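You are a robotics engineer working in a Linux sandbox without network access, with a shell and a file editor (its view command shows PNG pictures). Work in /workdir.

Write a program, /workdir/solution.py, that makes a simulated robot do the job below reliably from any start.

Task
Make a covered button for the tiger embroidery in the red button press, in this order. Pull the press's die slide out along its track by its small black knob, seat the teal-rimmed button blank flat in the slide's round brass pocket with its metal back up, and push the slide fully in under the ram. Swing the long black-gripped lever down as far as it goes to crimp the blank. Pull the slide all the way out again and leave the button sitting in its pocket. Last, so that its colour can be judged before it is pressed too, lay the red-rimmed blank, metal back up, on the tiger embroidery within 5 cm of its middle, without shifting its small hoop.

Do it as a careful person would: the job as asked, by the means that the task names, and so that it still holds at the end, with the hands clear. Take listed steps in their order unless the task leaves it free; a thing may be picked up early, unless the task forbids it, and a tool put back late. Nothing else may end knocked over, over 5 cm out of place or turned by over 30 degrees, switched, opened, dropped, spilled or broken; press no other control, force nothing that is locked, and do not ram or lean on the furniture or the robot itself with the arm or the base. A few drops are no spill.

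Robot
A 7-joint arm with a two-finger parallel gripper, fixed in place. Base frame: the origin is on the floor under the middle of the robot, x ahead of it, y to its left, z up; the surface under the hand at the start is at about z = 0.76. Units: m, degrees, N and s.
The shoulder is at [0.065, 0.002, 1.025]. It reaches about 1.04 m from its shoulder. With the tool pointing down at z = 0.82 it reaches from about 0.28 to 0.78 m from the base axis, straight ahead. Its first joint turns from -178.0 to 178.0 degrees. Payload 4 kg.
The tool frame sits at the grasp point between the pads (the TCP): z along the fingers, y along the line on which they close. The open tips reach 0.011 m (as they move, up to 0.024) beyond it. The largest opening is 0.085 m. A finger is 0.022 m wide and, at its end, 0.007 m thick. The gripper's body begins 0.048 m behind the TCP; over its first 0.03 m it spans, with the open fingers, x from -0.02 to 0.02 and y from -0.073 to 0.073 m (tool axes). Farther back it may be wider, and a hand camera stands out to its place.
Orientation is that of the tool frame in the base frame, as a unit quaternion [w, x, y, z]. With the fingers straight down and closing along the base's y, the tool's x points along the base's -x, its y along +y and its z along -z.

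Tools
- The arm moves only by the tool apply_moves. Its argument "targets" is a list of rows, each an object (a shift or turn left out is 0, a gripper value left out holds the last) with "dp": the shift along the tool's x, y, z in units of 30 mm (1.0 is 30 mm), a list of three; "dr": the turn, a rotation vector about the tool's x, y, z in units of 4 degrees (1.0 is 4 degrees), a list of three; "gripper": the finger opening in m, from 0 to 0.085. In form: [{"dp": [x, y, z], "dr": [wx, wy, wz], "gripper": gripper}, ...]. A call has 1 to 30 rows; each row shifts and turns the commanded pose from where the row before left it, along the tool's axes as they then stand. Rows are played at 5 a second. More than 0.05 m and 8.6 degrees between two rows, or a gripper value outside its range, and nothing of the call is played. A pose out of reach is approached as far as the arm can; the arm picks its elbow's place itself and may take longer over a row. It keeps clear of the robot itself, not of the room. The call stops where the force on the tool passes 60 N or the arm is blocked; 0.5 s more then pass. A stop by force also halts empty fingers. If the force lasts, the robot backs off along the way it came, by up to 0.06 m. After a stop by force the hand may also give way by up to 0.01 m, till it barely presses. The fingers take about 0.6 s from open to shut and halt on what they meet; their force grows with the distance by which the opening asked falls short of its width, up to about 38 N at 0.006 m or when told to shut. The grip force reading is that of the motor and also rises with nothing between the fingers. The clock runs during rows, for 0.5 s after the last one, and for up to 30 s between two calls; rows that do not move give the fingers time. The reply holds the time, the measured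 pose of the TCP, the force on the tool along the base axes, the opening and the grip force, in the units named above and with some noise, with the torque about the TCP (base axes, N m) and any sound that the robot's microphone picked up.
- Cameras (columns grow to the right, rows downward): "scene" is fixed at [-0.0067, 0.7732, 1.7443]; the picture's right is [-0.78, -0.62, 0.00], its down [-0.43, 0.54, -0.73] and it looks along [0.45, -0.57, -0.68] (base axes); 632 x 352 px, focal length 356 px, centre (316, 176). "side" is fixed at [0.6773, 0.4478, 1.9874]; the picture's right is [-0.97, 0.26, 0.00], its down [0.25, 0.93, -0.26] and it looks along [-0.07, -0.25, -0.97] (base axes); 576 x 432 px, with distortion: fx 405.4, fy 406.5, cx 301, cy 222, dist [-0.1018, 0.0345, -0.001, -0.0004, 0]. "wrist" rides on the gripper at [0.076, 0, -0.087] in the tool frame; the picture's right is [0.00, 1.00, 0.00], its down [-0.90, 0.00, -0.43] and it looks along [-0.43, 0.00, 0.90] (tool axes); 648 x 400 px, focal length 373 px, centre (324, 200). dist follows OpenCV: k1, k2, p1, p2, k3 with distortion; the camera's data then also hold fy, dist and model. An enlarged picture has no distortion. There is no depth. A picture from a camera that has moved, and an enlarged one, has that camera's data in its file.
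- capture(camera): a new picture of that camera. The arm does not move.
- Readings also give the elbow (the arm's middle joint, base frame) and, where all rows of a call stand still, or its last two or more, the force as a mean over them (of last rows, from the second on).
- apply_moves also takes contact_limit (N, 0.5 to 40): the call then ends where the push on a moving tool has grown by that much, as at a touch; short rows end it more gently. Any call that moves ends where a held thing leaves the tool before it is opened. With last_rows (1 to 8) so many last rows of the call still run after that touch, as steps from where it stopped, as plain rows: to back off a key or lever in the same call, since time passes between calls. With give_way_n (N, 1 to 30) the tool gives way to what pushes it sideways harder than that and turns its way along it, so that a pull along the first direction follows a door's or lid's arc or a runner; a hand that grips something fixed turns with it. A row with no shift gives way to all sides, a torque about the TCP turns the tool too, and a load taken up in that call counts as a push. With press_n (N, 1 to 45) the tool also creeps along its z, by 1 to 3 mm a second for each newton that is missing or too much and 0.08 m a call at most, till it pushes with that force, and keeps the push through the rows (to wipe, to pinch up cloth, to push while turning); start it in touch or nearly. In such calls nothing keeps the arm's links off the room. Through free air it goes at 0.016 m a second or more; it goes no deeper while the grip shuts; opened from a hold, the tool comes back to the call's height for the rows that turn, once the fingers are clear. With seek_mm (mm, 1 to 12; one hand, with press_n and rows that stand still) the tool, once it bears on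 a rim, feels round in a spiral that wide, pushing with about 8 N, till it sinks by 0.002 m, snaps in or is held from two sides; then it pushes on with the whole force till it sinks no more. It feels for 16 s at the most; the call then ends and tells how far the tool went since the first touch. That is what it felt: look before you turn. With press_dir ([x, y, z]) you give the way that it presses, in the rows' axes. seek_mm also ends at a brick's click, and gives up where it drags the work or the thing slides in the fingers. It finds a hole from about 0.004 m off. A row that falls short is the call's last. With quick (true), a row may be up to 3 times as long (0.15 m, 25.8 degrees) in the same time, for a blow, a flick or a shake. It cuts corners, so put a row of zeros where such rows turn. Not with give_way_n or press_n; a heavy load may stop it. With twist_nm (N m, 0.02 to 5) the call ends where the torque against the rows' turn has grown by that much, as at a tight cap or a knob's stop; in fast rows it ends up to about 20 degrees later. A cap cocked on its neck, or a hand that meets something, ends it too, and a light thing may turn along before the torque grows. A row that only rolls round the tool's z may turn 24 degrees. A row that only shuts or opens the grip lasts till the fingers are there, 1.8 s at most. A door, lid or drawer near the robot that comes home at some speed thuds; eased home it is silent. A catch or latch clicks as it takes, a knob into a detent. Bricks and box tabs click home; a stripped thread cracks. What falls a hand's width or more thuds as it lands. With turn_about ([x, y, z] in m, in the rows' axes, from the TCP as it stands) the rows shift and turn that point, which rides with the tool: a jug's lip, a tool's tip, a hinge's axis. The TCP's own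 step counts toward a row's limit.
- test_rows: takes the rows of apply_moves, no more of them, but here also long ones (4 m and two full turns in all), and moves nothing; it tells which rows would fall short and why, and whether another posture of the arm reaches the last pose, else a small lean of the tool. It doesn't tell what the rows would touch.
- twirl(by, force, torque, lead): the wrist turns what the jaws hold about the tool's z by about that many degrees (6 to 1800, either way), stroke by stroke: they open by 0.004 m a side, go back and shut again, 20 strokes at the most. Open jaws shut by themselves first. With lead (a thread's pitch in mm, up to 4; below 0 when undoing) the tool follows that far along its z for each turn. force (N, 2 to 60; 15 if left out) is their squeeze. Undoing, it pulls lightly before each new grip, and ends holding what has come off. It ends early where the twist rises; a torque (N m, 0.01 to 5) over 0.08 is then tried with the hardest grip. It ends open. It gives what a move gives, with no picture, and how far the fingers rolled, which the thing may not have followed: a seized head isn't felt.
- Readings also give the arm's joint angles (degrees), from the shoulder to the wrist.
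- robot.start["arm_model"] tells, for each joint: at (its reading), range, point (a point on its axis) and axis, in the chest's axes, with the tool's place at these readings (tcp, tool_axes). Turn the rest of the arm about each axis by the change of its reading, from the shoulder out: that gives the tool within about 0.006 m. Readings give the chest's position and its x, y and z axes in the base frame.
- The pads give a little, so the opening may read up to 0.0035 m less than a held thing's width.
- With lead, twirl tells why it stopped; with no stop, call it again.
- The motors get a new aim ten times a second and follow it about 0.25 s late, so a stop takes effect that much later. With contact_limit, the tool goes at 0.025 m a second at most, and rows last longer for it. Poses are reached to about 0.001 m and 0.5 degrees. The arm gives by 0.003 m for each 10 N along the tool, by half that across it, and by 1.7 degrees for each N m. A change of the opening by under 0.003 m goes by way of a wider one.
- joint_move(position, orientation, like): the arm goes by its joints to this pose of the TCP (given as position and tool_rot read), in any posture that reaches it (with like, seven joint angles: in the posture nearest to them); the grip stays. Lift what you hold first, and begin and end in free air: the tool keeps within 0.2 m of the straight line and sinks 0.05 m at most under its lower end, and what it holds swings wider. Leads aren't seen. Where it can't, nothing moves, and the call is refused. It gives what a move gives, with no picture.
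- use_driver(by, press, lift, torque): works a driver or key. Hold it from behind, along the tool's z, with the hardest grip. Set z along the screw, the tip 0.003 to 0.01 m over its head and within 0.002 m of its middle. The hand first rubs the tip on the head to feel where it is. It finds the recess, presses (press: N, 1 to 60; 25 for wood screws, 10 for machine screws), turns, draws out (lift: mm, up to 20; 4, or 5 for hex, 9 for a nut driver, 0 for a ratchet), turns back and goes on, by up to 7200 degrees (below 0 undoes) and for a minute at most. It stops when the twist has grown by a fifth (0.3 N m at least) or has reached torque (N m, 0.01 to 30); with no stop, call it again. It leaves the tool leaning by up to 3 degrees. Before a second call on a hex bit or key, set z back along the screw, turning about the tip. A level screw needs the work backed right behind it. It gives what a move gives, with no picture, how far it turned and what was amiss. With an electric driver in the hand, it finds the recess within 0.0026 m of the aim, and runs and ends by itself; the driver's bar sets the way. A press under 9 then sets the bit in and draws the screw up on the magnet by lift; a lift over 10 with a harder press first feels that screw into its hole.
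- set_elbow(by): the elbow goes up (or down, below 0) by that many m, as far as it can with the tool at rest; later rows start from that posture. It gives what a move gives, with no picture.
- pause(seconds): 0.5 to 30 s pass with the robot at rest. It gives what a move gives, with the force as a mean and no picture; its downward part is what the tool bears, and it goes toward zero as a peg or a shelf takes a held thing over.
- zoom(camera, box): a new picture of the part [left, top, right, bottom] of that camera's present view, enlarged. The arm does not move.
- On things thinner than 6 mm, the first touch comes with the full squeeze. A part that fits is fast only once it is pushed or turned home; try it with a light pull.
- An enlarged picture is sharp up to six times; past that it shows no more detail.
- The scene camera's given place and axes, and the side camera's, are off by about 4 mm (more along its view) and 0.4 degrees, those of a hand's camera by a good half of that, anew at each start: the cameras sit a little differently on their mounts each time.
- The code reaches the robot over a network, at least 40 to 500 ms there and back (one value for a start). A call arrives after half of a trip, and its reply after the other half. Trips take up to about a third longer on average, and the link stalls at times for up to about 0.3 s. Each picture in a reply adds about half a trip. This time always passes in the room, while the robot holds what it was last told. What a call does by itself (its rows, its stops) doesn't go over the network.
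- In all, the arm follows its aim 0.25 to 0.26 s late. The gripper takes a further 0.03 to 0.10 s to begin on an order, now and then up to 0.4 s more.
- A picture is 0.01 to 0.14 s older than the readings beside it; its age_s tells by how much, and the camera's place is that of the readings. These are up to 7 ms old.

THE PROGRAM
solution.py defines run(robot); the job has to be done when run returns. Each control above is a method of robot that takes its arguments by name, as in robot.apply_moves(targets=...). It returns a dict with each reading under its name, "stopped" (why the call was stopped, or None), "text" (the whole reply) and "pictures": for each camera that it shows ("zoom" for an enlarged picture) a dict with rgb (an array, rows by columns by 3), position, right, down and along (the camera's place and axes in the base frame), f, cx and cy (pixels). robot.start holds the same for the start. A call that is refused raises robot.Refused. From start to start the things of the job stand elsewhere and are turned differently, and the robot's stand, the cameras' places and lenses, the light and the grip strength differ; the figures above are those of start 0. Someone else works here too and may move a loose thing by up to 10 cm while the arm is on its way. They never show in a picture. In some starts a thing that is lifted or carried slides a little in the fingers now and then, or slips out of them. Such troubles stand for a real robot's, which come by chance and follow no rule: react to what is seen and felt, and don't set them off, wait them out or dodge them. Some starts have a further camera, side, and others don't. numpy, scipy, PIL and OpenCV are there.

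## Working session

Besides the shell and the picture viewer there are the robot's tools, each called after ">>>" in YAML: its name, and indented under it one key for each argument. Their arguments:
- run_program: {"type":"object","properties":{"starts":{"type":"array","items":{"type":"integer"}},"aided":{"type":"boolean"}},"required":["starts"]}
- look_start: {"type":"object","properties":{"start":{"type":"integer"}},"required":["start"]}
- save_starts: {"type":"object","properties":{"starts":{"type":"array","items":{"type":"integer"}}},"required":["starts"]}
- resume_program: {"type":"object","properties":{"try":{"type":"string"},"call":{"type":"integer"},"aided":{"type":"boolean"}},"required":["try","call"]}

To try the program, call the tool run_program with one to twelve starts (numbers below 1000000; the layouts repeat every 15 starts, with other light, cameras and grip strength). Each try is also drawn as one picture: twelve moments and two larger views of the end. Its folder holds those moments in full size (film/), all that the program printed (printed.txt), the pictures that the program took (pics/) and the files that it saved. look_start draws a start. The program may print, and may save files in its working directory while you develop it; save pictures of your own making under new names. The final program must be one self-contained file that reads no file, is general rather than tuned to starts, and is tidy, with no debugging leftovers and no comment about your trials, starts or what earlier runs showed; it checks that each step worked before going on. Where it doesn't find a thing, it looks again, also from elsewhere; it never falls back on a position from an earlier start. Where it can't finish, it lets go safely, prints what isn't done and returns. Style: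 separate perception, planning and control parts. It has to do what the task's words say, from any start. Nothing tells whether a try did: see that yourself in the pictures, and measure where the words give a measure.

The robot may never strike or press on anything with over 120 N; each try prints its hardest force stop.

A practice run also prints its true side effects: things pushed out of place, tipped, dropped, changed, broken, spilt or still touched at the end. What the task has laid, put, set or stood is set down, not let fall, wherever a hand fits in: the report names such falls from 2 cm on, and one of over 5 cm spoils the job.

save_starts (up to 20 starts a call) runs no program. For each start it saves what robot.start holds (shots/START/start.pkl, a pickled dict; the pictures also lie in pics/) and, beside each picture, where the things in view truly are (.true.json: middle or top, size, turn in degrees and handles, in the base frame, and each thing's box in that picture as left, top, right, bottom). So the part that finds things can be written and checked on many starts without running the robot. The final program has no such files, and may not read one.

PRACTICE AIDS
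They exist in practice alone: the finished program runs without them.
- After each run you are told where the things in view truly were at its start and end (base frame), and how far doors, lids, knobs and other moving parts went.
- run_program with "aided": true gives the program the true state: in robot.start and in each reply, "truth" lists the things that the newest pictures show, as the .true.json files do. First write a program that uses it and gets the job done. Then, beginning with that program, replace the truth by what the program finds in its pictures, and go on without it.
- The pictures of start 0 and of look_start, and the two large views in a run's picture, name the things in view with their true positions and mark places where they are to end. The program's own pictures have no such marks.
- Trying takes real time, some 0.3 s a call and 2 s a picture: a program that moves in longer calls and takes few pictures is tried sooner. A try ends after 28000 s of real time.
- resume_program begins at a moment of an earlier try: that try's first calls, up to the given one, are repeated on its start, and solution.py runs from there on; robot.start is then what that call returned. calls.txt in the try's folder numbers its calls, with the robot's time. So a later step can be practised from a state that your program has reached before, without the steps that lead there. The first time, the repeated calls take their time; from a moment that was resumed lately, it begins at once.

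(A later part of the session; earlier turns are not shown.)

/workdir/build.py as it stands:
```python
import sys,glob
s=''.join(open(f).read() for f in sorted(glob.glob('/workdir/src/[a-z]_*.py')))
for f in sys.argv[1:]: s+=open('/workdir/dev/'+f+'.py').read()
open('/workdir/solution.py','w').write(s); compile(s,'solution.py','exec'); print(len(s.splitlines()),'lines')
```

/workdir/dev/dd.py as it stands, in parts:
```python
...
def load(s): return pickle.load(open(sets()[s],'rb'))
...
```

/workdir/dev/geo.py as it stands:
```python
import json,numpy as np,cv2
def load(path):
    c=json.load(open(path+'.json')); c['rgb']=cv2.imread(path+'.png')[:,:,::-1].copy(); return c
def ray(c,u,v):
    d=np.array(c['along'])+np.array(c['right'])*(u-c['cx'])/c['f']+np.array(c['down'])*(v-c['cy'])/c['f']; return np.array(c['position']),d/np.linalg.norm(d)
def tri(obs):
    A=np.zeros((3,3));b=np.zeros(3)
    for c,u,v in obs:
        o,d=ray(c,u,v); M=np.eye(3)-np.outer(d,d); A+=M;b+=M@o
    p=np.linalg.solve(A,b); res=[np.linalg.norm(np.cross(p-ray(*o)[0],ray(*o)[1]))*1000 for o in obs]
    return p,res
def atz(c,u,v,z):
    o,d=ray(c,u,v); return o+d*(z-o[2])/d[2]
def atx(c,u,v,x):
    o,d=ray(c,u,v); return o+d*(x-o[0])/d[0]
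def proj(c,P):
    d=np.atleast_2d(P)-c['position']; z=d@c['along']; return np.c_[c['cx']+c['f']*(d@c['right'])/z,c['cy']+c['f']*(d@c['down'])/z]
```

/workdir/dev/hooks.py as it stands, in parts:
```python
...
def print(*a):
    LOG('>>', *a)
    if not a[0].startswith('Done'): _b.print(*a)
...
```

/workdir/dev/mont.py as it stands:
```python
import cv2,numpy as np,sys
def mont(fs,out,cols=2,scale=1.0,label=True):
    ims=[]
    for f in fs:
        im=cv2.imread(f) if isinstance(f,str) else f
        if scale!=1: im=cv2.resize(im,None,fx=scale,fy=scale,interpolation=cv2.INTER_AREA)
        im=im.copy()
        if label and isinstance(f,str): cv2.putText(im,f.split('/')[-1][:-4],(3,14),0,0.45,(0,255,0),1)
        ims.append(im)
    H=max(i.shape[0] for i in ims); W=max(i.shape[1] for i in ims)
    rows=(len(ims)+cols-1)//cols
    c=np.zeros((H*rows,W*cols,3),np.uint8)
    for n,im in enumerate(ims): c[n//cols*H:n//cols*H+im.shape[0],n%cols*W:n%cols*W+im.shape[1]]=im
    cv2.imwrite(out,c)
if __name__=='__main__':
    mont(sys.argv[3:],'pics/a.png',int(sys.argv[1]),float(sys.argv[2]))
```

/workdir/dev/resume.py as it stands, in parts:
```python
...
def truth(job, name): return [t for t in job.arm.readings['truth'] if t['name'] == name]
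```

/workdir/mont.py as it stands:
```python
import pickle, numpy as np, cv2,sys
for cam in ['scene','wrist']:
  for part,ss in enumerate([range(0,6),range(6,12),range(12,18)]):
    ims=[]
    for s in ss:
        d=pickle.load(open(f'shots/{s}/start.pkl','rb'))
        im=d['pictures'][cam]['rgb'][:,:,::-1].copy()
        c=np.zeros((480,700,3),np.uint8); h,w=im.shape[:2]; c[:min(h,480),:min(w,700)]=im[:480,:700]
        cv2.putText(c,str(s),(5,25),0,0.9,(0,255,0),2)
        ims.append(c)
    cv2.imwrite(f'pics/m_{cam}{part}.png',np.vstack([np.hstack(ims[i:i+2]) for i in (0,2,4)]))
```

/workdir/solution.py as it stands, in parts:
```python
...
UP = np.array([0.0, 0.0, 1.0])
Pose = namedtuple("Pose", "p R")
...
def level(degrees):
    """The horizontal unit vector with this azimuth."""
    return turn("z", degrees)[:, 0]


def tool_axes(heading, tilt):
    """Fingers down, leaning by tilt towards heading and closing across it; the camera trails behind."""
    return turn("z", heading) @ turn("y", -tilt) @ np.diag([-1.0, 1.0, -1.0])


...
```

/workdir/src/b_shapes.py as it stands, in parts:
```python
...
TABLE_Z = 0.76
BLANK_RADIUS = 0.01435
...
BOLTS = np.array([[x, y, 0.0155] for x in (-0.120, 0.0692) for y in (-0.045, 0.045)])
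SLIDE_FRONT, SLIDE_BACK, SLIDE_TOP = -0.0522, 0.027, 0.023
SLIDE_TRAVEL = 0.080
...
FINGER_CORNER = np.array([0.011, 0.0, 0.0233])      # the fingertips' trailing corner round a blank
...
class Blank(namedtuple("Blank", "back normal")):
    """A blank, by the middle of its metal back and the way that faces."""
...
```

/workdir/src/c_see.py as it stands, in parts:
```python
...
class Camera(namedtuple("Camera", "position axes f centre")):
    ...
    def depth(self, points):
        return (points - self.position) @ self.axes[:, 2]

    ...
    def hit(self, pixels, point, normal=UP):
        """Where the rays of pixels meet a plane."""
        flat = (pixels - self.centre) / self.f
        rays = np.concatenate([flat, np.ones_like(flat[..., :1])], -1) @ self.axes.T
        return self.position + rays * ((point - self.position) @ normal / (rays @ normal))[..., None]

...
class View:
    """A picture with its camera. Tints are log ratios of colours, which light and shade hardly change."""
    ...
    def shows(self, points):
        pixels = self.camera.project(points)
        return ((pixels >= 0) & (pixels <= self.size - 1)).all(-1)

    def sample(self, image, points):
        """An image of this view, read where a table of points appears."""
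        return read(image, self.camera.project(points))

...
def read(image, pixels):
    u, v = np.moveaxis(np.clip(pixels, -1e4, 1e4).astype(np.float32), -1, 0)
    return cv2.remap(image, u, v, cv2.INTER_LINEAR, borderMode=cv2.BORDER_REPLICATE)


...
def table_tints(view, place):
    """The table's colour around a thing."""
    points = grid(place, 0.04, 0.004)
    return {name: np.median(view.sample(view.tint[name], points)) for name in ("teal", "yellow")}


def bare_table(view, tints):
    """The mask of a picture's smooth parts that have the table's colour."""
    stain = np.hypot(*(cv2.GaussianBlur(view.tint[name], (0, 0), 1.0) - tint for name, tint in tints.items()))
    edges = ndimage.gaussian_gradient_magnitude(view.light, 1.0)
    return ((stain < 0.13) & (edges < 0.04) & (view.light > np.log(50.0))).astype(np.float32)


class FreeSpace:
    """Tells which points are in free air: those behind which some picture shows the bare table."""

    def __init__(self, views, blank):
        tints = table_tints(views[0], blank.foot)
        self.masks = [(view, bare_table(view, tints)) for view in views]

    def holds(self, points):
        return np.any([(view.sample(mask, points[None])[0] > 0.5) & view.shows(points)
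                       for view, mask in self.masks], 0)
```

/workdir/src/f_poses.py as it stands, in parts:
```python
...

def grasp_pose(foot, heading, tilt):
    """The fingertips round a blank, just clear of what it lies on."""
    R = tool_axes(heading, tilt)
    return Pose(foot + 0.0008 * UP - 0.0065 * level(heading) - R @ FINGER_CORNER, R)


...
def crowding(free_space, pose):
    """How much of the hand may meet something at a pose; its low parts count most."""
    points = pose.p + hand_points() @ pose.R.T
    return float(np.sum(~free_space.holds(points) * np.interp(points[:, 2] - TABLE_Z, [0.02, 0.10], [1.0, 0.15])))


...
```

```bash
cd /workdir && sed -n '68,125p' runs/014_start35/log.txt | cut -c1-420; ls runs/014_start35/pics | tr '\n' ' '
```

```text
       least_tilt 15.0000
 32  76.5 apply_m {'n': 1, 'g': 0.085} [750.   10.7 913.7] F [0.5, 0.1, 0.9] o 0.0854 0.0 
       route ('cost 0.00', None, 'option', [0], 'heading -173') 0.1s q [-16.8  61.  -55.9  49.8  50.6  77.1 156.7]
 33  83.4 apply_m {'n': 30} [505.1  51.4 993.8] F [-0.5, -0.6, 0.1] o 0.0854 0.0 
 34  84.8 apply_m {'n': 4} [ 478.9   56.  1000.4] F [-0.3, -0.3, 0.3] o 0.0854 0.0 
 35  84.8 capture {} [ 478.9   56.  1000.4] F [-0.3, -0.3, 0.3] o 0.0854 0.0 
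      truth [('die slide', 0.08, [0.769, 0.01, 0.78], None), ('button bl', None, [0.507, 0.059, 0.767], 0), ('button bl', None, [0.357, 0.324, 0.767], 0), ('tiger emb', None, [0.528, 0.566, 0.767], 0), ('button bl', None, [0.745, 0.16, 0.767], 0)]
       spot_blanks teal [[508.6  58.7 769. ]]
 36  84.8 zoom {'box': [255, 156, 396, 243]} [ 478.9   56.  1000.4] F [-0.3, -0.3, 0.3] o 0.0854 0.0 
      truth [('die slide', 0.08, [0.769, 0.01, 0.78], None), ('button bl', None, [0.507, 0.059, 0.767], 0), ('button bl', None, [0.357, 0.324, 0.767], 0), ('tiger emb', None, [0.528, 0.566, 0.767], 0), ('button bl', None, [0.745, 0.16, 0.767], 0)]
       find_blank teal Blank[508.1  58.1 778.4] tilt 10.5
       at_level Blank[508.1  58.1 769. ] tilt 10.5
 37  86.8 apply_m {'n': 1, 'g': 0.04} [ 479.1   56.  1000.2] F [0.2, -0.3, -0.4] o 0.0408 0.2 
       costs -180:27.5 -170:25.9 -160:33.8 -150:37.3 -140:42.1 -130:51.5 -119:59.1 -109:60.3 -100:65.4 -89:67.0 -80:62.7 -70:60.7 -59:53.1 -50:54.1 -40:42.4 -30:37.3 -20:25.2 -10:23.0 0:13.2 10:3.2 20:15.4 30:23.8 40:26.9 50:44.3 59:47.3 70:62.1 80:65.5 90:71.1 100:71.5 110:67.5 120:61.4 130:57.5 140:54.5 150:48.2 160:41.2 170:37.0
       route ('cost 0.00', None, 'option', [19], 'heading 10') 0.1s q [-26.9   5.  -36.8 117.7   7.3  33.   -7.7]
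 38  93.6 apply_m {'n': 30} [503.4  57.2 935.3] F [-0.9, 0.6, 0.3] o 0.0408 0.1 
 39  95.5 apply_m {'n': 6} [502.9  59.8 831. ] F [0.9, 0.7, -0.5] o 0.0408 0.1 
 40  95.5 zoom {'box': [207, 116, 430, 254]} [502.9  59.8 831. ] F [0.9, 0.7, -0.5] o 0.0408 0.1 
      truth [('die slide', 0.08, [0.769, 0.01, 0.78], None), ('button bl', None, [0.507, 0.059, 0.767], 0), ('button bl', None, [0.357, 0.324, 0.767], 0), ('tiger emb', None, [0.528, 0.566, 0.767], 0), ('button bl', None, [0.745, 0.16, 0.767], 0)]
       find_blank teal Blank[506.8  58.2 769.7] tilt 1.5
       at_level Blank[507.3  58.3 769. ] tilt 1.5
 41  97.9 apply_m {'contact_limit': 4, 'n': 7} [508.2  56.3 799.9] F [-0.2, -0.3, 0.9] o 0.0408 0.0 
 42  98.7 apply_m {'n': 1} [506.9  57.  800.1] F [-0.3, -0.3, 0.3] o 0.0408 0.0 
 43  99.5 apply_m {'n': 1} [505.9  57.8 799.9] F [0.9, 0.1, 0.3] o 0.0408 0.1 
 44 101.3 apply_m {'contact_limit': 3, 'n': 5} [504.7  58.  791.4] F [-0.2, 0.7, 0.9] o 0.0404 0.0 stopped in row 5: TOUCH's line, as far alo
>> Setback (seat the teal blank in the pocket): the fingers met something beside the blank.
 45 102.4 apply_m {'n': 1, 'g': 0.060399999999999995} [505.7  58.1 791.3] F [-0.6, -0.2, 0.0] o 0.0604 0.1 
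 46 104.0 apply_m {'n': 5} [491.5  56.  839.3] F [0.4, -0.7, 0.0] o 0.0604 0.0 
 47 105.5 apply_m {'n': 4} [490.7  56.  931. ] F [-0.1, 0.4, 0.1] o 0.0606 0.1 
       least_tilt 15.0000
 48 106.5 apply_m {'n': 1, 'g': 0.085} [490.6  56.  930.7] F [-0.3, 0.8, 0.3] o 0.0853 0.0 
       route ('cost 0.00', None, 'option', [0], 'heading -173') 0.0s q [-43.2  35.5 -74.4 113.   51.4  51.  134.8]
 49 113.2 apply_m {'n': 30} [481.   54.3 991.4] F [-0.1, -0.3, -0.3] o 0.0853 0.0 
 50 114.6 apply_m {'n': 4} [480.1  54.2 997.2] F [-0.1, -0.8, 0.2] o 0.0853 0.0 
 51 114.6 capture {} [480.1  54.2 997.2] F [-0.1, -0.8, 0.2] o 0.0853 0.0 
      truth [('die slide', 0.08, [0.769, 0.01, 0.78], None), ('button bl', None, [0.507, 0.059, 0.767], 0), ('button bl', None, [0.357, 0.324, 0.767], 0), ('tiger emb', None, [0.528, 0.566, 0.767], 0), ('button bl', None, [0.745, 0.16, 0.767], 0)]
       spot_blanks teal [[507.8  58.  769. ]]
 52 114.6 zoom {'box': [252, 156, 394, 244]} [480.1  54.2 997.2] F [-0.1, -0.8, 0.2] o 0.0853 0.0 
      truth [('die slide', 0.08, [0.769, 0.01, 0.78], None), ('button bl', None, [0.507, 0.059, 0.767], 0), ('button bl', None, [0.357, 0.324, 0.767], 0), ('tiger emb', None, [0.528, 0.566, 0.767], 0), ('button bl', None, [0.745, 0.16, 0.767], 0)]
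       find_blank teal Blank[508.2  58.2 778.6] tilt 12.0
       at_level Blank[508.1  58.2 769. ] tilt 12.0
 53 116.4 apply_m {'n': 1, 'g': 0.04} [480.2  54.1 997.2] F [-0.3, -0.2, 0.2] o 0.0406 0.0 
       costs -180:26.1 -170:25.9 -160:33.8 -150:38.8 -140:42.1 -130:52.0 -119:58.9 -109:59.8 -100:65.7 -89:67.0 -80:62.9 -70:59.9 -59:54.8 -50:55.0 -40:41.8 -30:33.4 -20:24.2 -10:21.3 0:12.4 10:4.2 20:15.4 30:23.7 40:26.5 50:43.0 59:45.8 70:60.8 80:65.1 90:70.5 100:71.3 110:67.5 120:59.5 130:57.5 140:53.5 150:46.2 160:41.5 170:37.5
       route ('cost 0.00', None, 'option', [19], 'heading 10') 0.1s q [-25.7   5.5 -35.5 117.6   7.6  33.1  -7.8]
 54 123.1 apply_m {'n': 30} [502.8  57.6 937. ] F [1.0, -0.6, 0.6] o 0.0406 0.0 
 55 125.0 apply_m {'n': 6} [506.2  55.9 833.1] F [-0.2, -0.7, 0.0] o 0.0406 0.1 
 56 125.0 zoom {'box': [217, 107, 441, 245]} [506.2  55.9 833.1] F [-0.2, -0.7, 0.0] o 0.0406 0.1 
      truth [('die slide', 0.08, [0.769, 0.01, 0.78], None), ('button bl', None, [0.507, 0.059, 0.767], 0), ('button bl', None, [0.357, 0.324, 0.767], 0), ('tiger emb', None, [0.528, 0.566, 0.767], 0), ('button bl', None, [0.745, 0.16, 0.767], 0)]
       find_blank teal Blank[506.4  58.2 769.8] tilt 1.3
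       at_level Blank[507.   58.3 769. ] tilt 1.3
 57 127.4 apply_m {'contact_limit': 4, 'n': 7} [505.   59.6 799.7] F [-0.1, -0.1, 0.0] o 0.0406 0.0 
 58 128.3 apply_m {'n': 1} [505.4  58.2 800. ] F [0.0, -0.9, 0.6] o 0.0406 0.0 
 59 129.9 apply_m {'contact_limit': 3, 'n': 5} [503.9  57.7 791. ] F [-0.3, 0.6, -0.4] o 0.0403 0.1 stopped in row 5: TOUCH's line, as far alo
>> Setback (seat the teal blank in the pocket): the fingers met something beside the blank.
 60 130.9 apply_m {'n': 1, 'g': 0.060300000000000006} [503.9  57.7 791. ] F [0.2, 0.3, -0.2] o 0.0604 0.1 
 61 132.6 apply_m {'n': 5} [491.8  55.2 838.3] F [0.8, -0.5, -0.2] o 0.0607 0.1 
 62 134.1 apply_m {'n': 4} [491.8  56.6 931.4] F [-0.4, 0.4, -0.8] o 0.0605 0.1 
       least_tilt 15.0000
000_scene.json 000_scene.png 000_side.json 000_side.png 000_wrist.json 000_wrist.png 006_wrist.json 006_wrist.png 007_zoom.json 007_zoom.png 010_wrist.json 010_wrist.png 011_zoom.json 011_zoom.png 017_wrist.json 017_wrist.png 020_wrist.json 020_wrist.png 022_wrist.json 022_wrist.png 025_wrist.json 025_wrist.png 041_wrist.json 041_wrist.png 047_wrist.json 047_wrist.png 048_zoom.json 048_zoom.png 053_zoom.json 053_zoom.png 067_wrist.json 067_wrist.png 068_zoom.json 068_zoom.png 073_zoom.json 073_zoom.png 085_wrist.json 085_wrist.png 086_zoom.json 086_zoom.png 091_zoom.json 091_zoom.png 105_wrist.json 105_wrist.png 106_zoom.json 106_zoom.png 111_zoom.json 111_zoom.png 
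```

```bash
cd /workdir && python3 dev/mont.py 2 1 runs/014_start35/pics/047_wrist.png runs/014_start35/pics/048_zoom.png runs/014_start35/pics/053_zoom.png runs/014_start35/pics/020_wrist.png; cat dev/layouts.py | head -20; python3 dev/layouts.py | head -40
```

```text
import pickle,glob,json,numpy as np
def layouts():
    L={}
    for s in range(15):
        T={}
        for f in glob.glob('/workdir/shots/%d/**/*.true.json'%s,recursive=True)+(glob.glob('/workdir/shots/%d/**/*.true.json'%(s+15),recursive=True)):
            j=json.load(open(f)); j=j if isinstance(j,list) else j.get('things',j.get('truth'))
            for t in j: T[(t['name'],tuple(t.get('centre',t.get('top'))))]=t
        L[s]=list(T.values())
    return L
if __name__=='__main__':
    for s,T in layouts().items():
        st=pickle.load(open('/workdir/shots/%d/start.pkl'%s,'rb'))
        print(s,st['position'],[ (t['name'][:6],t.get('centre',t.get('top'))[:2]) for t in T if t['name'] in('button blank','tiger embroidery hoop','press ram')])
0 [0.3764, -0.0163, 1.1872] [('button', [0.306, 0.126]), ('button', [0.365, 0.408]), ('tiger ', [0.613, 0.565])]
1 [0.3753, -0.0279, 1.1511] [('button', [0.354, -0.164]), ('button', [0.394, 0.126]), ('tiger ', [0.614, 0.551])]
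2 [0.3611, 0.1051, 1.1506] [('button', [0.338, 0.043]), ('button', [0.342, 0.348]), ('tiger ', [0.563, 0.591])]
3 [0.37, -0.0678, 1.1892] [('button', [0.14, -0.305]), ('button', [0.322, -0.309]), ('tiger ', [0.687, 0.018]), ('tiger ', [0.687, 0.019])]
4 [0.3599, 0.1089, 1.2209] [('button', [0.314, -0.012]), ('button', [0.368, 0.261]), ('tiger ', [0.538, 0.439])]
5 [0.3328, -0.1753, 1.2105] [('button', [0.507, 0.059]), ('button', [0.357, 0.324]), ('tiger ', [0.528, 0.566])]
6 [0.3871, 0.2477, 1.151] [('button', [0.361, 0.039]), ('button', [0.372, 0.329]), ('tiger ', [0.57, 0.492])]
7 [0.1108, -0.3596, 1.1508] [('button', [0.212, -0.226]), ('button', [0.421, -0.052]), ('tiger ', [0.689, -0.114])]
8 [0.3762, -0.0164, 1.1506] [('button', [0.452, -0.037]), ('button', [0.417, 0.065]), ('tiger ', [0.605, 0.412])]
9 [0.3267, 0.2701, 1.1904] [('button', [0.473, 0.033]), ('button', [0.421, 0.3]), ('tiger ', [0.651, 0.576])]
10 [0.3729, 0.0536, 1.1507] [('button', [0.332, -0.119]), ('button', [0.324, 0.165]), ('tiger ', [0.533, 0.398])]
11 [0.3445, -0.1512, 1.1779] [('button', [0.361, -0.117]), ('button', [0.307, 0.118]), ('tiger ', [0.614, 0.552])]
12 [0.3681, 0.079, 1.1839] [('button', [0.271, -0.037]), ('button', [0.382, 0.188]), ('tiger ', [0.56, 0.431])]
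13 [0.4122, 0.15, 1.151] [('button', [0.36, 0.03]), ('button', [0.369, 0.284]), ('tiger ', [0.529, 0.604])]
14 [0.3762, -0.0129, 1.207] [('button', [0.155, -0.319]), ('button', [0.388, -0.106]), ('tiger ', [0.769, 0.166])]
```

View /workdir/pics/a.png

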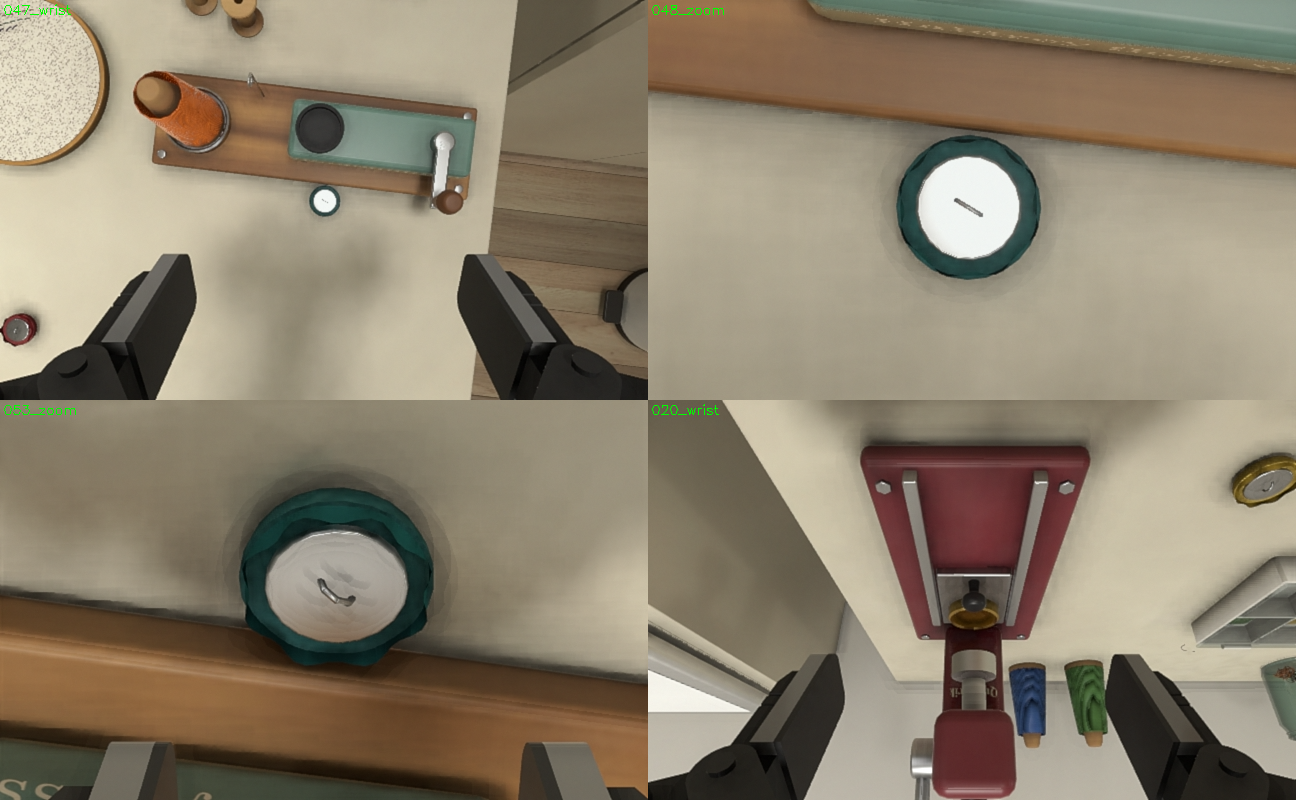

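```bash
cd /workdir && python3 -c "
import pickle
for s in (32,33):
    T=pickle.load(open('runs/014_start%d/truth.pkl'%s,'rb'))
    print(s,[(n,x.get('now'),x['centre']) for n,t in T for x in t if 'crank' in x['name']][::1])
    print([x for x in T[3][1] if 'winder' in x['name']])
"; sed -n '1,60p' runs/014_start32/log.txt | grep -v truth | cut -c1-200
```

```text
32 [(10, 0.0, [0.534, -0.03, 0.823]), (12, 0.0, [0.534, -0.03, 0.823]), (14, 0.0, [0.534, -0.03, 0.823]), (16, 0.0, [0.534, -0.03, 0.823]), (29, 0.0, [0.534, -0.03, 0.823]), (33, 0.0, [0.534, -0.03, 0.823]), (34, 0.0, [0.534, -0.03, 0.823]), (37, 0.0, [0.534, -0.03, 0.823]), (45, 0.0, [0.534, -0.03, 0.823]), (50, 0.0, [0.534, -0.03, 0.823]), (51, 0.0, [0.534, -0.03, 0.823]), (58, 0.0, [0.534, -0.03, 0.823]), (73, 0.0, [0.534, -0.03, 0.823])]
[]
33 [(9, 0.0, [0.215, -0.54, 0.823]), (11, 0.0, [0.215, -0.54, 0.823]), (13, 0.0, [0.215, -0.54, 0.823]), (15, 0.0, [0.215, -0.54, 0.823]), (27, 0.0, [0.215, -0.54, 0.823]), (30, 0.0, [0.215, -0.54, 0.823]), (31, 0.0, [0.215, -0.54, 0.823]), (34, 0.0, [0.215, -0.54, 0.823]), (44, 0.0, [0.215, -0.54, 0.823]), (48, 0.0, [0.215, -0.54, 0.823]), (49, 0.0, [0.215, -0.54, 0.823]), (57, 0.0, [0.215, -0.54, 0.823]), (72, 0.0, [0.215, -0.54, 0.823])]
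[]
       route ('cost 0.55', None, 'option', [0], 'heading 120') 0.0s q [  -5.9    1.5   31.6   79.1   -0.8   99.6 -142.7]
  1   5.9 apply_m {'n': 26} [ 224.9 -390.6 1320.8] F [0.3, 0.3, 0.1] o 0.0852 0.1 
  2   5.9 capture {} [ 224.9 -390.6 1320.8] F [0.3, 0.3, 0.1] o 0.0852 0.1 
       spot_press None
       spot_hoop None
       spot_blanks teal []
       spot_blanks red []
       route ('cost 0.00', None, 'option', [0], 'heading 160') 0.0s q [-15.9  -8.   44.8  70.    4.7  82.    3. ]
  3  11.2 apply_m {'n': 10} [ 425.5 -154.2 1316.7] F [0.1, -0.3, 0.1] o 0.0852 0.1 
  4  11.2 capture {} [ 425.5 -154.2 1316.7] F [0.1, -0.3, 0.1] o 0.0852 0.1 
       spot_press Press[867.9  10.9 760. ] 0.00
       spot_hoop None
       spot_blanks teal [[341.6  43.8 769. ]]
  5  11.2 zoom {'box': [176, 314, 284, 381]} [ 425.5 -154.2 1316.7] F [0.1, -0.3, 0.1] o 0.0852 0.1 
       find_blank teal Blank[342.8  41.  782.1] tilt 1.2
       at_level Blank[340.8  45.1 769. ] tilt 1.2
       spot_blanks red []
       route ('cost 0.00', None, 'option', [0], 'heading -160') 0.0s q [-1.4 -9.1 17.7 73.5  2.9 81.5  0.2]
  6  17.5 apply_m {'n': 10} [ 423.3  154.2 1322.6] F [-0.7, -0.1, 0.1] o 0.0852 0.0 
  7  17.5 capture {} [ 423.3  154.2 1322.6] F [-0.7, -0.1, 0.1] o 0.0852 0.0 
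       spot_hoop [569.9 596.2 772. ]
       spot_blanks red [[344.8 349.3 769. ], [578.8 620.8 769. ]]
  8  17.5 zoom {'box': [150, 230, 258, 297]} [ 423.3  154.2 1322.6] F [-0.7, -0.1, 0.1] o 0.0852 0.0 
       find_blank red Blank[345.9 347.1 784.6] tilt 1.8
       at_level Blank[343.7 351.5 769. ] tilt 1.8
       route ('cost 0.00', None, 'option', [4], 'heading -15') 1.0s q [14.5 -7.8 -7.9 71.4  0.4 82.9 -2.4]
  9  26.8 apply_m {'n': 26} [725.   42.6 939.3] F [0.3, 0.3, 0.5] o 0.0852 0.0 
 10  26.8 capture {} [725.   42.6 939.3] F [0.3, 0.3, 0.5] o 0.0852 0.0 
       fit_press [Press[856.3  10.9 760. ] -0.26, [-0.  -0.2  0.5] [ 8. -3. -3.]]
       route ('cost 0.00', None, 'option', [1], 'heading -10') 0.0s q [  1.9  41.3  -9.3  70.1  17.2  51.7 148.2]
 11  30.1 apply_m {'n': 11} [720.8  30.9 884.8] F [0.1, 0.8, 0.6] o 0.0852 0.0 
 12  30.1 capture {} [720.8  30.9 884.8] F [0.1, 0.8, 0.6] o 0.0852 0.0 
       fit_press [Press[858.   10.1 760. ] -0.24, [0.  1.4 1.4] [13. -9. -5.]]
       route ('cost 0.00', None, 'option', [0], 'heading -40') 0.0s q [ 11.6  38.3   6.4  96.5  32.3  12.5 132.4]
 13  33.5 apply_m {'n': 11} [766.2  76.4 941.4] F [0.1, 0.7, 0.4] o 0.0852 0.1 
 14  33.5 capture {} [766.2  76.4 941.4] F [0.1, 0.7, 0.4] o 0.0852 0.1 
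       fit_press [Press[860.1  10.2 760.1] -0.17, [0.3 2.  3.2] [ -1.  -6. -12.]]
>> Done: find the press.
       route ('cost 0.00', None, 'option', [2], 'heading -10') 0.4s q [ 11.3  54.8   0.4  40.2  11.8  75.7 127.1]
 15  37.1 apply_m {'n': 10} [751.1  19.7 914.8] F [-0.3, -0.1, -0.6] o 0.0852 0.0 
 16  37.1 capture {} [751.1  19.7 914.8] F [-0.3, -0.1, -0.6] o 0.0852 0.0 
       fit_press [Press[860.1  10.5 760. ] -0.12, [0.4 2.3 3.2] [  9.  -5. -11.]]
       slide_travel 0.0000
       route ('cost 0.39', None, 'option', [0], 'heading -0') 0.0s q [ -1.2  52.8 -10.4  48.9  11.7  69.6 162.2]
 17  40.2 apply_m {'n': 10} [699.4   9.3 939.6] F [-0.9, -0.7, 0.2] o 0.0852 0.0 
 18  41.5 apply_m {'n': 1, 'g': 0.04} [699.5   9.6 939.1] F [0.6, -0.8, 1.2] o 0.0405 0.0 
 19  43.2 apply_m {'n': 5} [797.1  10.4 841.3] F [0.6, 0.3, 0.2] o 0.0405 0.1 
 20  45.3 apply_m {'contact_limit': 8, 'n': 7} [811.6  12.2 811.8] F [-0.3, 1.0, -0.1] o 0.0405 0.0 
 21  46.2 apply_m {'n': 1} [811.4  12.1 812.1] F [0.3, -0.4, 0.3] o 0.0405 0.0 
 22  47.2 apply_m {'n': 1} [811.2  10.5 813.4] F [0.5, 0.0, 0.4] o 0.0405 0.1 
 23  48.1 apply_m {'n': 1} [811.   10.3 812.8] F [0.3, 0.3, 0.2] o 0.0405 0.0 
```

```bash
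cd /workdir && for s in 011_start0 014_start31 014_start32 014_start33 014_start34 014_start35 014_start36; do echo $s $(grep -B3 "slide_travel" runs/$s/log.txt | grep -o "slide_travel.*\|'die slide', [-0-9.]*" | tr '\n' ' ' | sed "s/'die slide',/T/g; s/slide_travel//g"); done; grep -h -A12 "slide_travel" runs/014_start33/log.txt | sed -n '27,60p' | cut -c1-230
```

```text
011_start0 T 0.0 -0.0008 T 0.08 0.0810 T 0.08 0.0816 T -0.0 -0.0006 T 0.08 0.0810
014_start31 T 0.0 0.0002 T 0.08 0.0818 T 0.08 0.0826 T -0.0 0.0008
014_start32 T 0.0 0.0000 T 0.08 0.0818 T 0.08 0.0822 T -0.0 0.0004
014_start33 T 0.0 0.0002 T 0.08 0.0820 T 0.08 0.0822 T 0.0002 0.0006
014_start34 T 0.0 -0.0004 T 0.08 0.0820 T 0.08 0.0824 T -0.0 0.0002
014_start35 T 0.0 -0.0002 T 0.08 0.0822
014_start36 T 0.0 0.0008 T 0.08 0.0822 T 0.08 0.0822 T -0.0 0.0006 T 0.08 0.0818
       at_level Blank[ 139.5 -305.3  769. ] tilt 14.9
--
       slide_travel 0.0822
 49  86.5 zoom {'box': [228, 198, 421, 318]} [ 415.7 -684.2  853.6] F [-0.4, -0.1, 0.1] o 0.0287 30.1 
      truth [('die slide', 0.08, [0.41, -0.678, 0.78], None), ('button bl', None, [0.417, -0.685, 0.834], 0), ('button bl', None, [0.322, -0.309, 0.767], 0), ('tiger emb', None, [0.687, 0.019, 0.767], 0), ('button bl', None, [0.49
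       find_blank teal Blank[ 417.6 -684.8  835.7] tilt 1.0
       at_level Blank[ 416.8 -684.   836.6] tilt 1.0
 50  89.2 apply_m {'contact_limit': 4, 'n': 7} [ 415.7 -682.8  823.1] F [0.2, 0.0, -1.2] o 0.0287 29.3 
 51  90.1 apply_m {'n': 1} [ 415.3 -684.4  821.9] F [0.7, -0.1, 0.0] o 0.0287 30.0 
 52  90.9 apply_m {'n': 1} [ 416.3 -683.5  821. ] F [0.0, 0.4, -0.2] o 0.0287 29.5 
 53  91.8 apply_m {'n': 1} [ 415.2 -684.2  821.1] F [0.2, -0.1, -0.1] o 0.0287 30.2 
 54  94.3 apply_m {'contact_limit': 2.5, 'n': 18} [ 414.9 -685.1  815.1] F [0.7, 0.0, 1.1] o 0.0287 29.8 stopped in row 9: TOUCH's line, as far alo
 55  95.3 apply_m {'n': 1, 'g': 0.04} [ 414.9 -685.2  815. ] F [0.6, 0.2, 0.8] o 0.0401 0.0 
 56  97.0 apply_m {'n': 5} [ 414.6 -685.   860.3] F [0.8, 0.5, -0.7] o 0.0401 0.1 
 57  97.0 zoom {'box': [226, 108, 431, 234]} [ 414.6 -685.   860.3] F [0.8, 0.5, -0.7] o 0.0401 0.1 
--
       slide_travel 0.0006
>> Done: push the slide in.
       route ('cost 1.11', array([ -50. ,   15.8,   26.8,   79.2,   -7.1,   86.6, -148.8]), 'option', [0], 'heading -45') 0.2s q [ -63.1   64.3    8.2   23.1  -10.9   83.4 -158.8]
 73 130.3 apply_m {'n': 18} [ 229.4 -387.1 1097.6] F [-0.9, 0.3, -0.2] o 0.0399 0.1 
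 74 132.1 joint_m {} [ 211.8 -397.4 1099.8] F [0.2, -0.4, 0.3] o 0.0399 0.0 
 75 134.8 apply_m {'n': 10} [ 359.7 -675.2 1117.8] F [0.2, -0.4, -0.4] o 0.0399 0.1 
 76 135.9 apply_m {'n': 1, 'g': 0.06} [ 359.3 -675.2 1117.7] F [-0.4, -0.3, 0.1] o 0.0599 0.2 
 77 137.2 apply_m {'n': 3} [ 407.6 -722.4 1114.1] F [0.5, 0.6, 0.2] o 0.0599 0.0 
 78 141.9 apply_m {'contact_limit': 10, 'n': 11} [ 468.2 -784.1 1056.8] F [-0.1, 0.2, -1.0] o 0.0599 0.0 
 79 142.8 apply_m {'n': 1} [ 467.  -783.1 1057.6] F [-0.8, -0.4, 0.9] o 0.0599 0.2 
 80 144.1 apply_m {'n': 1, 'g': 0.0} [ 466.9 -783.3 1057.3] F [-1.0, -0.6, -0.1] o 0.0237 30.1 
 81 146.3 apply_m {'n': 8} [ 406.9 -723.6 1038.5] F [-0.7, -3.9, 1.0] o 0.0237 29.6 
 82 148.4 apply_m {'n': 7} [ 368.5 -685.   993.2] F [0.1, -4.2, 0.7] o 0.0237 30.0 
```

```bash
cd /workdir && python3 - <<'E'
import re
p='src/b_shapes.py'; s=open(p).read()
s=s.replace("-0.0522, 0.027, 0.023","-0.0522, 0.025, 0.023"); open(p,'w').write(s)
p='src/c_see.py'; s=open(p).read()
i=s.index('def bare_table')
s=s[:i]+'''def bare_table(view, tints):
    """The mask of a picture's smooth parts that have the table's colour."""
    stain = np.hypot(*(cv2.GaussianBlur(view.tint[name], (0, 0), 1.0) - tint for name, tint in tints.items()))
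    edges = ndimage.gaussian_gradient_magnitude(view.light, 1.0)
    return (stain < 0.13) & (edges < 0.04) & (view.light > np.log(50.0))


class FreeSpace:
    """The room round a blank. A point is in free air if some picture shows the bare table behind it."""

    def __init__(self, views, blank):
        tints = table_tints(views[0], blank.foot)
        self.maps = []
        for view in views:
            pixels = np.stack(np.meshgrid(*map(np.arange, view.size)), -1)
            own = np.linalg.norm(view.camera.hit(pixels, blank.back) - blank.back, axis=2) < BLANK_RADIUS + 0.003
            bare = bare_table(view, tints) | own
            inside = ndimage.distance_transform_edt(~bare) - ndimage.distance_transform_edt(bare)
            self.maps.append((view, inside.astype(np.float32)))

    def intrusion(self, points):
        """How deep each point may lie in something; below 0, how far it is clear."""
        return np.min([np.where(view.shows(points), view.camera.depth(points)
                                * (view.sample(inside, points[None])[0] / view.camera.f + 0.005), np.inf)
                       for view, inside in self.maps], 0)
'''
open(p,'w').write(s)
p='src/f_poses.py'; s=open(p).read()
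s=s.replace('''    return float(np.sum(~free_space.holds(points) * np.interp(points[:, 2] - TABLE_Z, [0.02, 0.10], [1.0, 0.15])))
''','''    weights = np.interp(points[:, 2] - TABLE_Z, [0.02, 0.10], [1.0, 0.1])
    return float(weights @ np.interp(free_space.intrusion(points), [-0.004, 0.012], [0.0, 1.0]) ** 2)
''')
s=s.replace('''def grasp_pose(foot, heading, tilt):
    """The fingertips round a blank, just clear of what it lies on."""
    R = tool_axes(heading, tilt)
    return Pose(foot + 0.0008 * UP - 0.0065 * level(heading) - R @ FINGER_CORNER, R)
''','''def grasp_pose(foot, heading, tilt, behind=0.0065):
    """The fingertips round a blank: their lowest corners just clear of what it lies on, and behind its middle."""
    R = tool_axes(heading, tilt)
    return Pose(foot + 0.0008 * UP - behind * level(heading) - R @ FINGER_CORNER, R)
''')
open(p,'w').write(s)
E
python3 build.py && cat > dev/t15.py <<'E'
import sys,re; sys.path.insert(0,'/workdir'); sys.path.insert(0,'/workdir/dev')
from solution import *
from geo import load
import time
def V(p,m): return View(load(p),m)
run='runs/014_start35/pics/'
m=np.zeros(6)
for names,b in ((['047_wrist','010_wrist','006_wrist'],[.508,.058,.769]),(['047_wrist'],[.508,.058,.769])):
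    views=[V(run+n,m) for n in names]
    blank=Blank(np.array(b),UP); t=time.time(); fs=FreeSpace(views,blank); print(time.time()-t)
    for tilt in (15,25):
      for behind in (.0065,.0095):
        print(tilt,behind,' '.join('%d:%.1f'%(h,crowding(fs,grasp_pose(blank.foot,h,tilt,behind))) for h in list(range(-30,31,5))+[90,170,180]))
E
python3 dev/t15.py
```

```text
1123 lines
0.23483586311340332
15 0.0065 -30:16.8 -25:14.4 -20:12.0 -15:10.0 -10:7.1 -5:4.5 0:2.8 5:1.9 10:1.9 15:3.7 20:6.2 25:9.5 30:12.5 90:35.8 170:15.3 180:10.1
15 0.0095 -30:14.3 -25:10.9 -20:8.6 -15:6.3 -10:4.0 -5:2.3 0:1.3 5:1.1 10:1.0 15:1.6 20:3.3 25:5.7 30:8.8 90:35.2 170:18.2 180:14.2
25 0.0065 -30:11.3 -25:9.4 -20:7.1 -15:4.3 -10:2.3 -5:1.1 0:0.5 5:0.4 10:0.7 15:1.2 20:2.1 25:4.4 30:6.7 90:38.2 170:20.3 180:19.0
25 0.0095 -30:8.4 -25:6.4 -20:4.1 -15:2.1 -10:0.9 -5:0.4 0:0.2 5:0.1 10:0.2 15:0.6 20:1.1 25:2.1 30:4.1 90:37.9 170:24.2 180:24.0
0.07596182823181152
15 0.0065 -30:20.7 -25:17.9 -20:14.9 -15:11.2 -10:7.7 -5:5.0 0:3.9 5:4.7 10:7.2 15:10.0 20:12.8 25:15.6 30:18.4 90:40.6 170:22.6 180:18.0
15 0.0095 -30:17.6 -25:13.8 -20:10.5 -15:7.1 -10:4.3 -5:2.3 0:1.4 5:1.9 10:3.5 15:6.2 20:8.8 25:11.7 30:15.0 90:41.3 170:26.6 180:23.0
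25 0.0065 -30:15.4 -25:11.1 -20:7.5 -15:4.4 -10:2.4 -5:1.2 0:0.7 5:1.2 10:2.2 15:4.2 20:6.7 25:9.6 30:12.3 90:45.2 170:29.8 180:30.9
25 0.0095 -30:11.7 -25:7.3 -20:4.4 -15:2.2 -10:0.9 -5:0.4 0:0.2 5:0.2 10:0.7 15:1.9 20:3.8 25:6.1 30:9.0 90:45.9 170:35.1 180:36.8
```

```bash
cd /workdir && python3 - <<'E'
p='src/c_see.py'; s=open(p).read()
i=s.index('class FreeSpace')
s=s[:i]+'''class FreeSpace:
    """The room round a blank. A point is in free air if some picture shows the bare table behind it."""

    def __init__(self, view, blank, overviews):
        tints = table_tints(view, blank.foot)
        pixels = np.stack(np.meshgrid(*map(np.arange, view.size)), -1)
        own = np.linalg.norm(view.camera.hit(pixels, blank.back) - blank.back, axis=2) < BLANK_RADIUS + 0.003
        self.maps = [(view, depth_in(~(bare_table(view, tints) | own)))]
        self.maps += [(far, depth_in(~bare_table(far, tints)) + 4.0) for far in overviews]

    def intrusion(self, points):
        """How deep each point may lie in something; below 0, how far it is clear."""
        return np.min([np.where(view.shows(points),
                                view.sample(depths, points[None])[0] * view.camera.depth(points) / view.camera.f,
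                                np.inf) for view, depths in self.maps], 0)
'''
s=s.replace('''class FreeSpace:''','''def depth_in(mask):
    """How many pixels each pixel lies inside a mask; below 0 outside."""
    return (ndimage.distance_transform_edt(mask) - ndimage.distance_transform_edt(~mask)).astype(np.float32)


class FreeSpace:''')
open(p,'w').write(s)
E
python3 build.py; sed -i 's/fs=FreeSpace(views,blank)/fs=FreeSpace(views[0],blank,views[1:])/' dev/t15.py; python3 dev/t15.py | head -3
```

```text
1125 lines
0.17132854461669922
15 0.0065 -30:15.1 -25:12.9 -20:10.8 -15:8.2 -10:5.3 -5:3.2 0:1.9 5:2.0 10:2.9 15:4.9 20:7.5 25:10.5 30:12.3 90:30.4 170:14.9 180:10.6
15 0.0095 -30:12.3 -25:9.7 -20:7.3 -15:4.9 -10:2.8 -5:1.3 0:0.7 5:0.9 10:1.5 15:2.4 20:4.2 25:6.6 30:9.8 90:31.0 170:18.2 180:13.9
```

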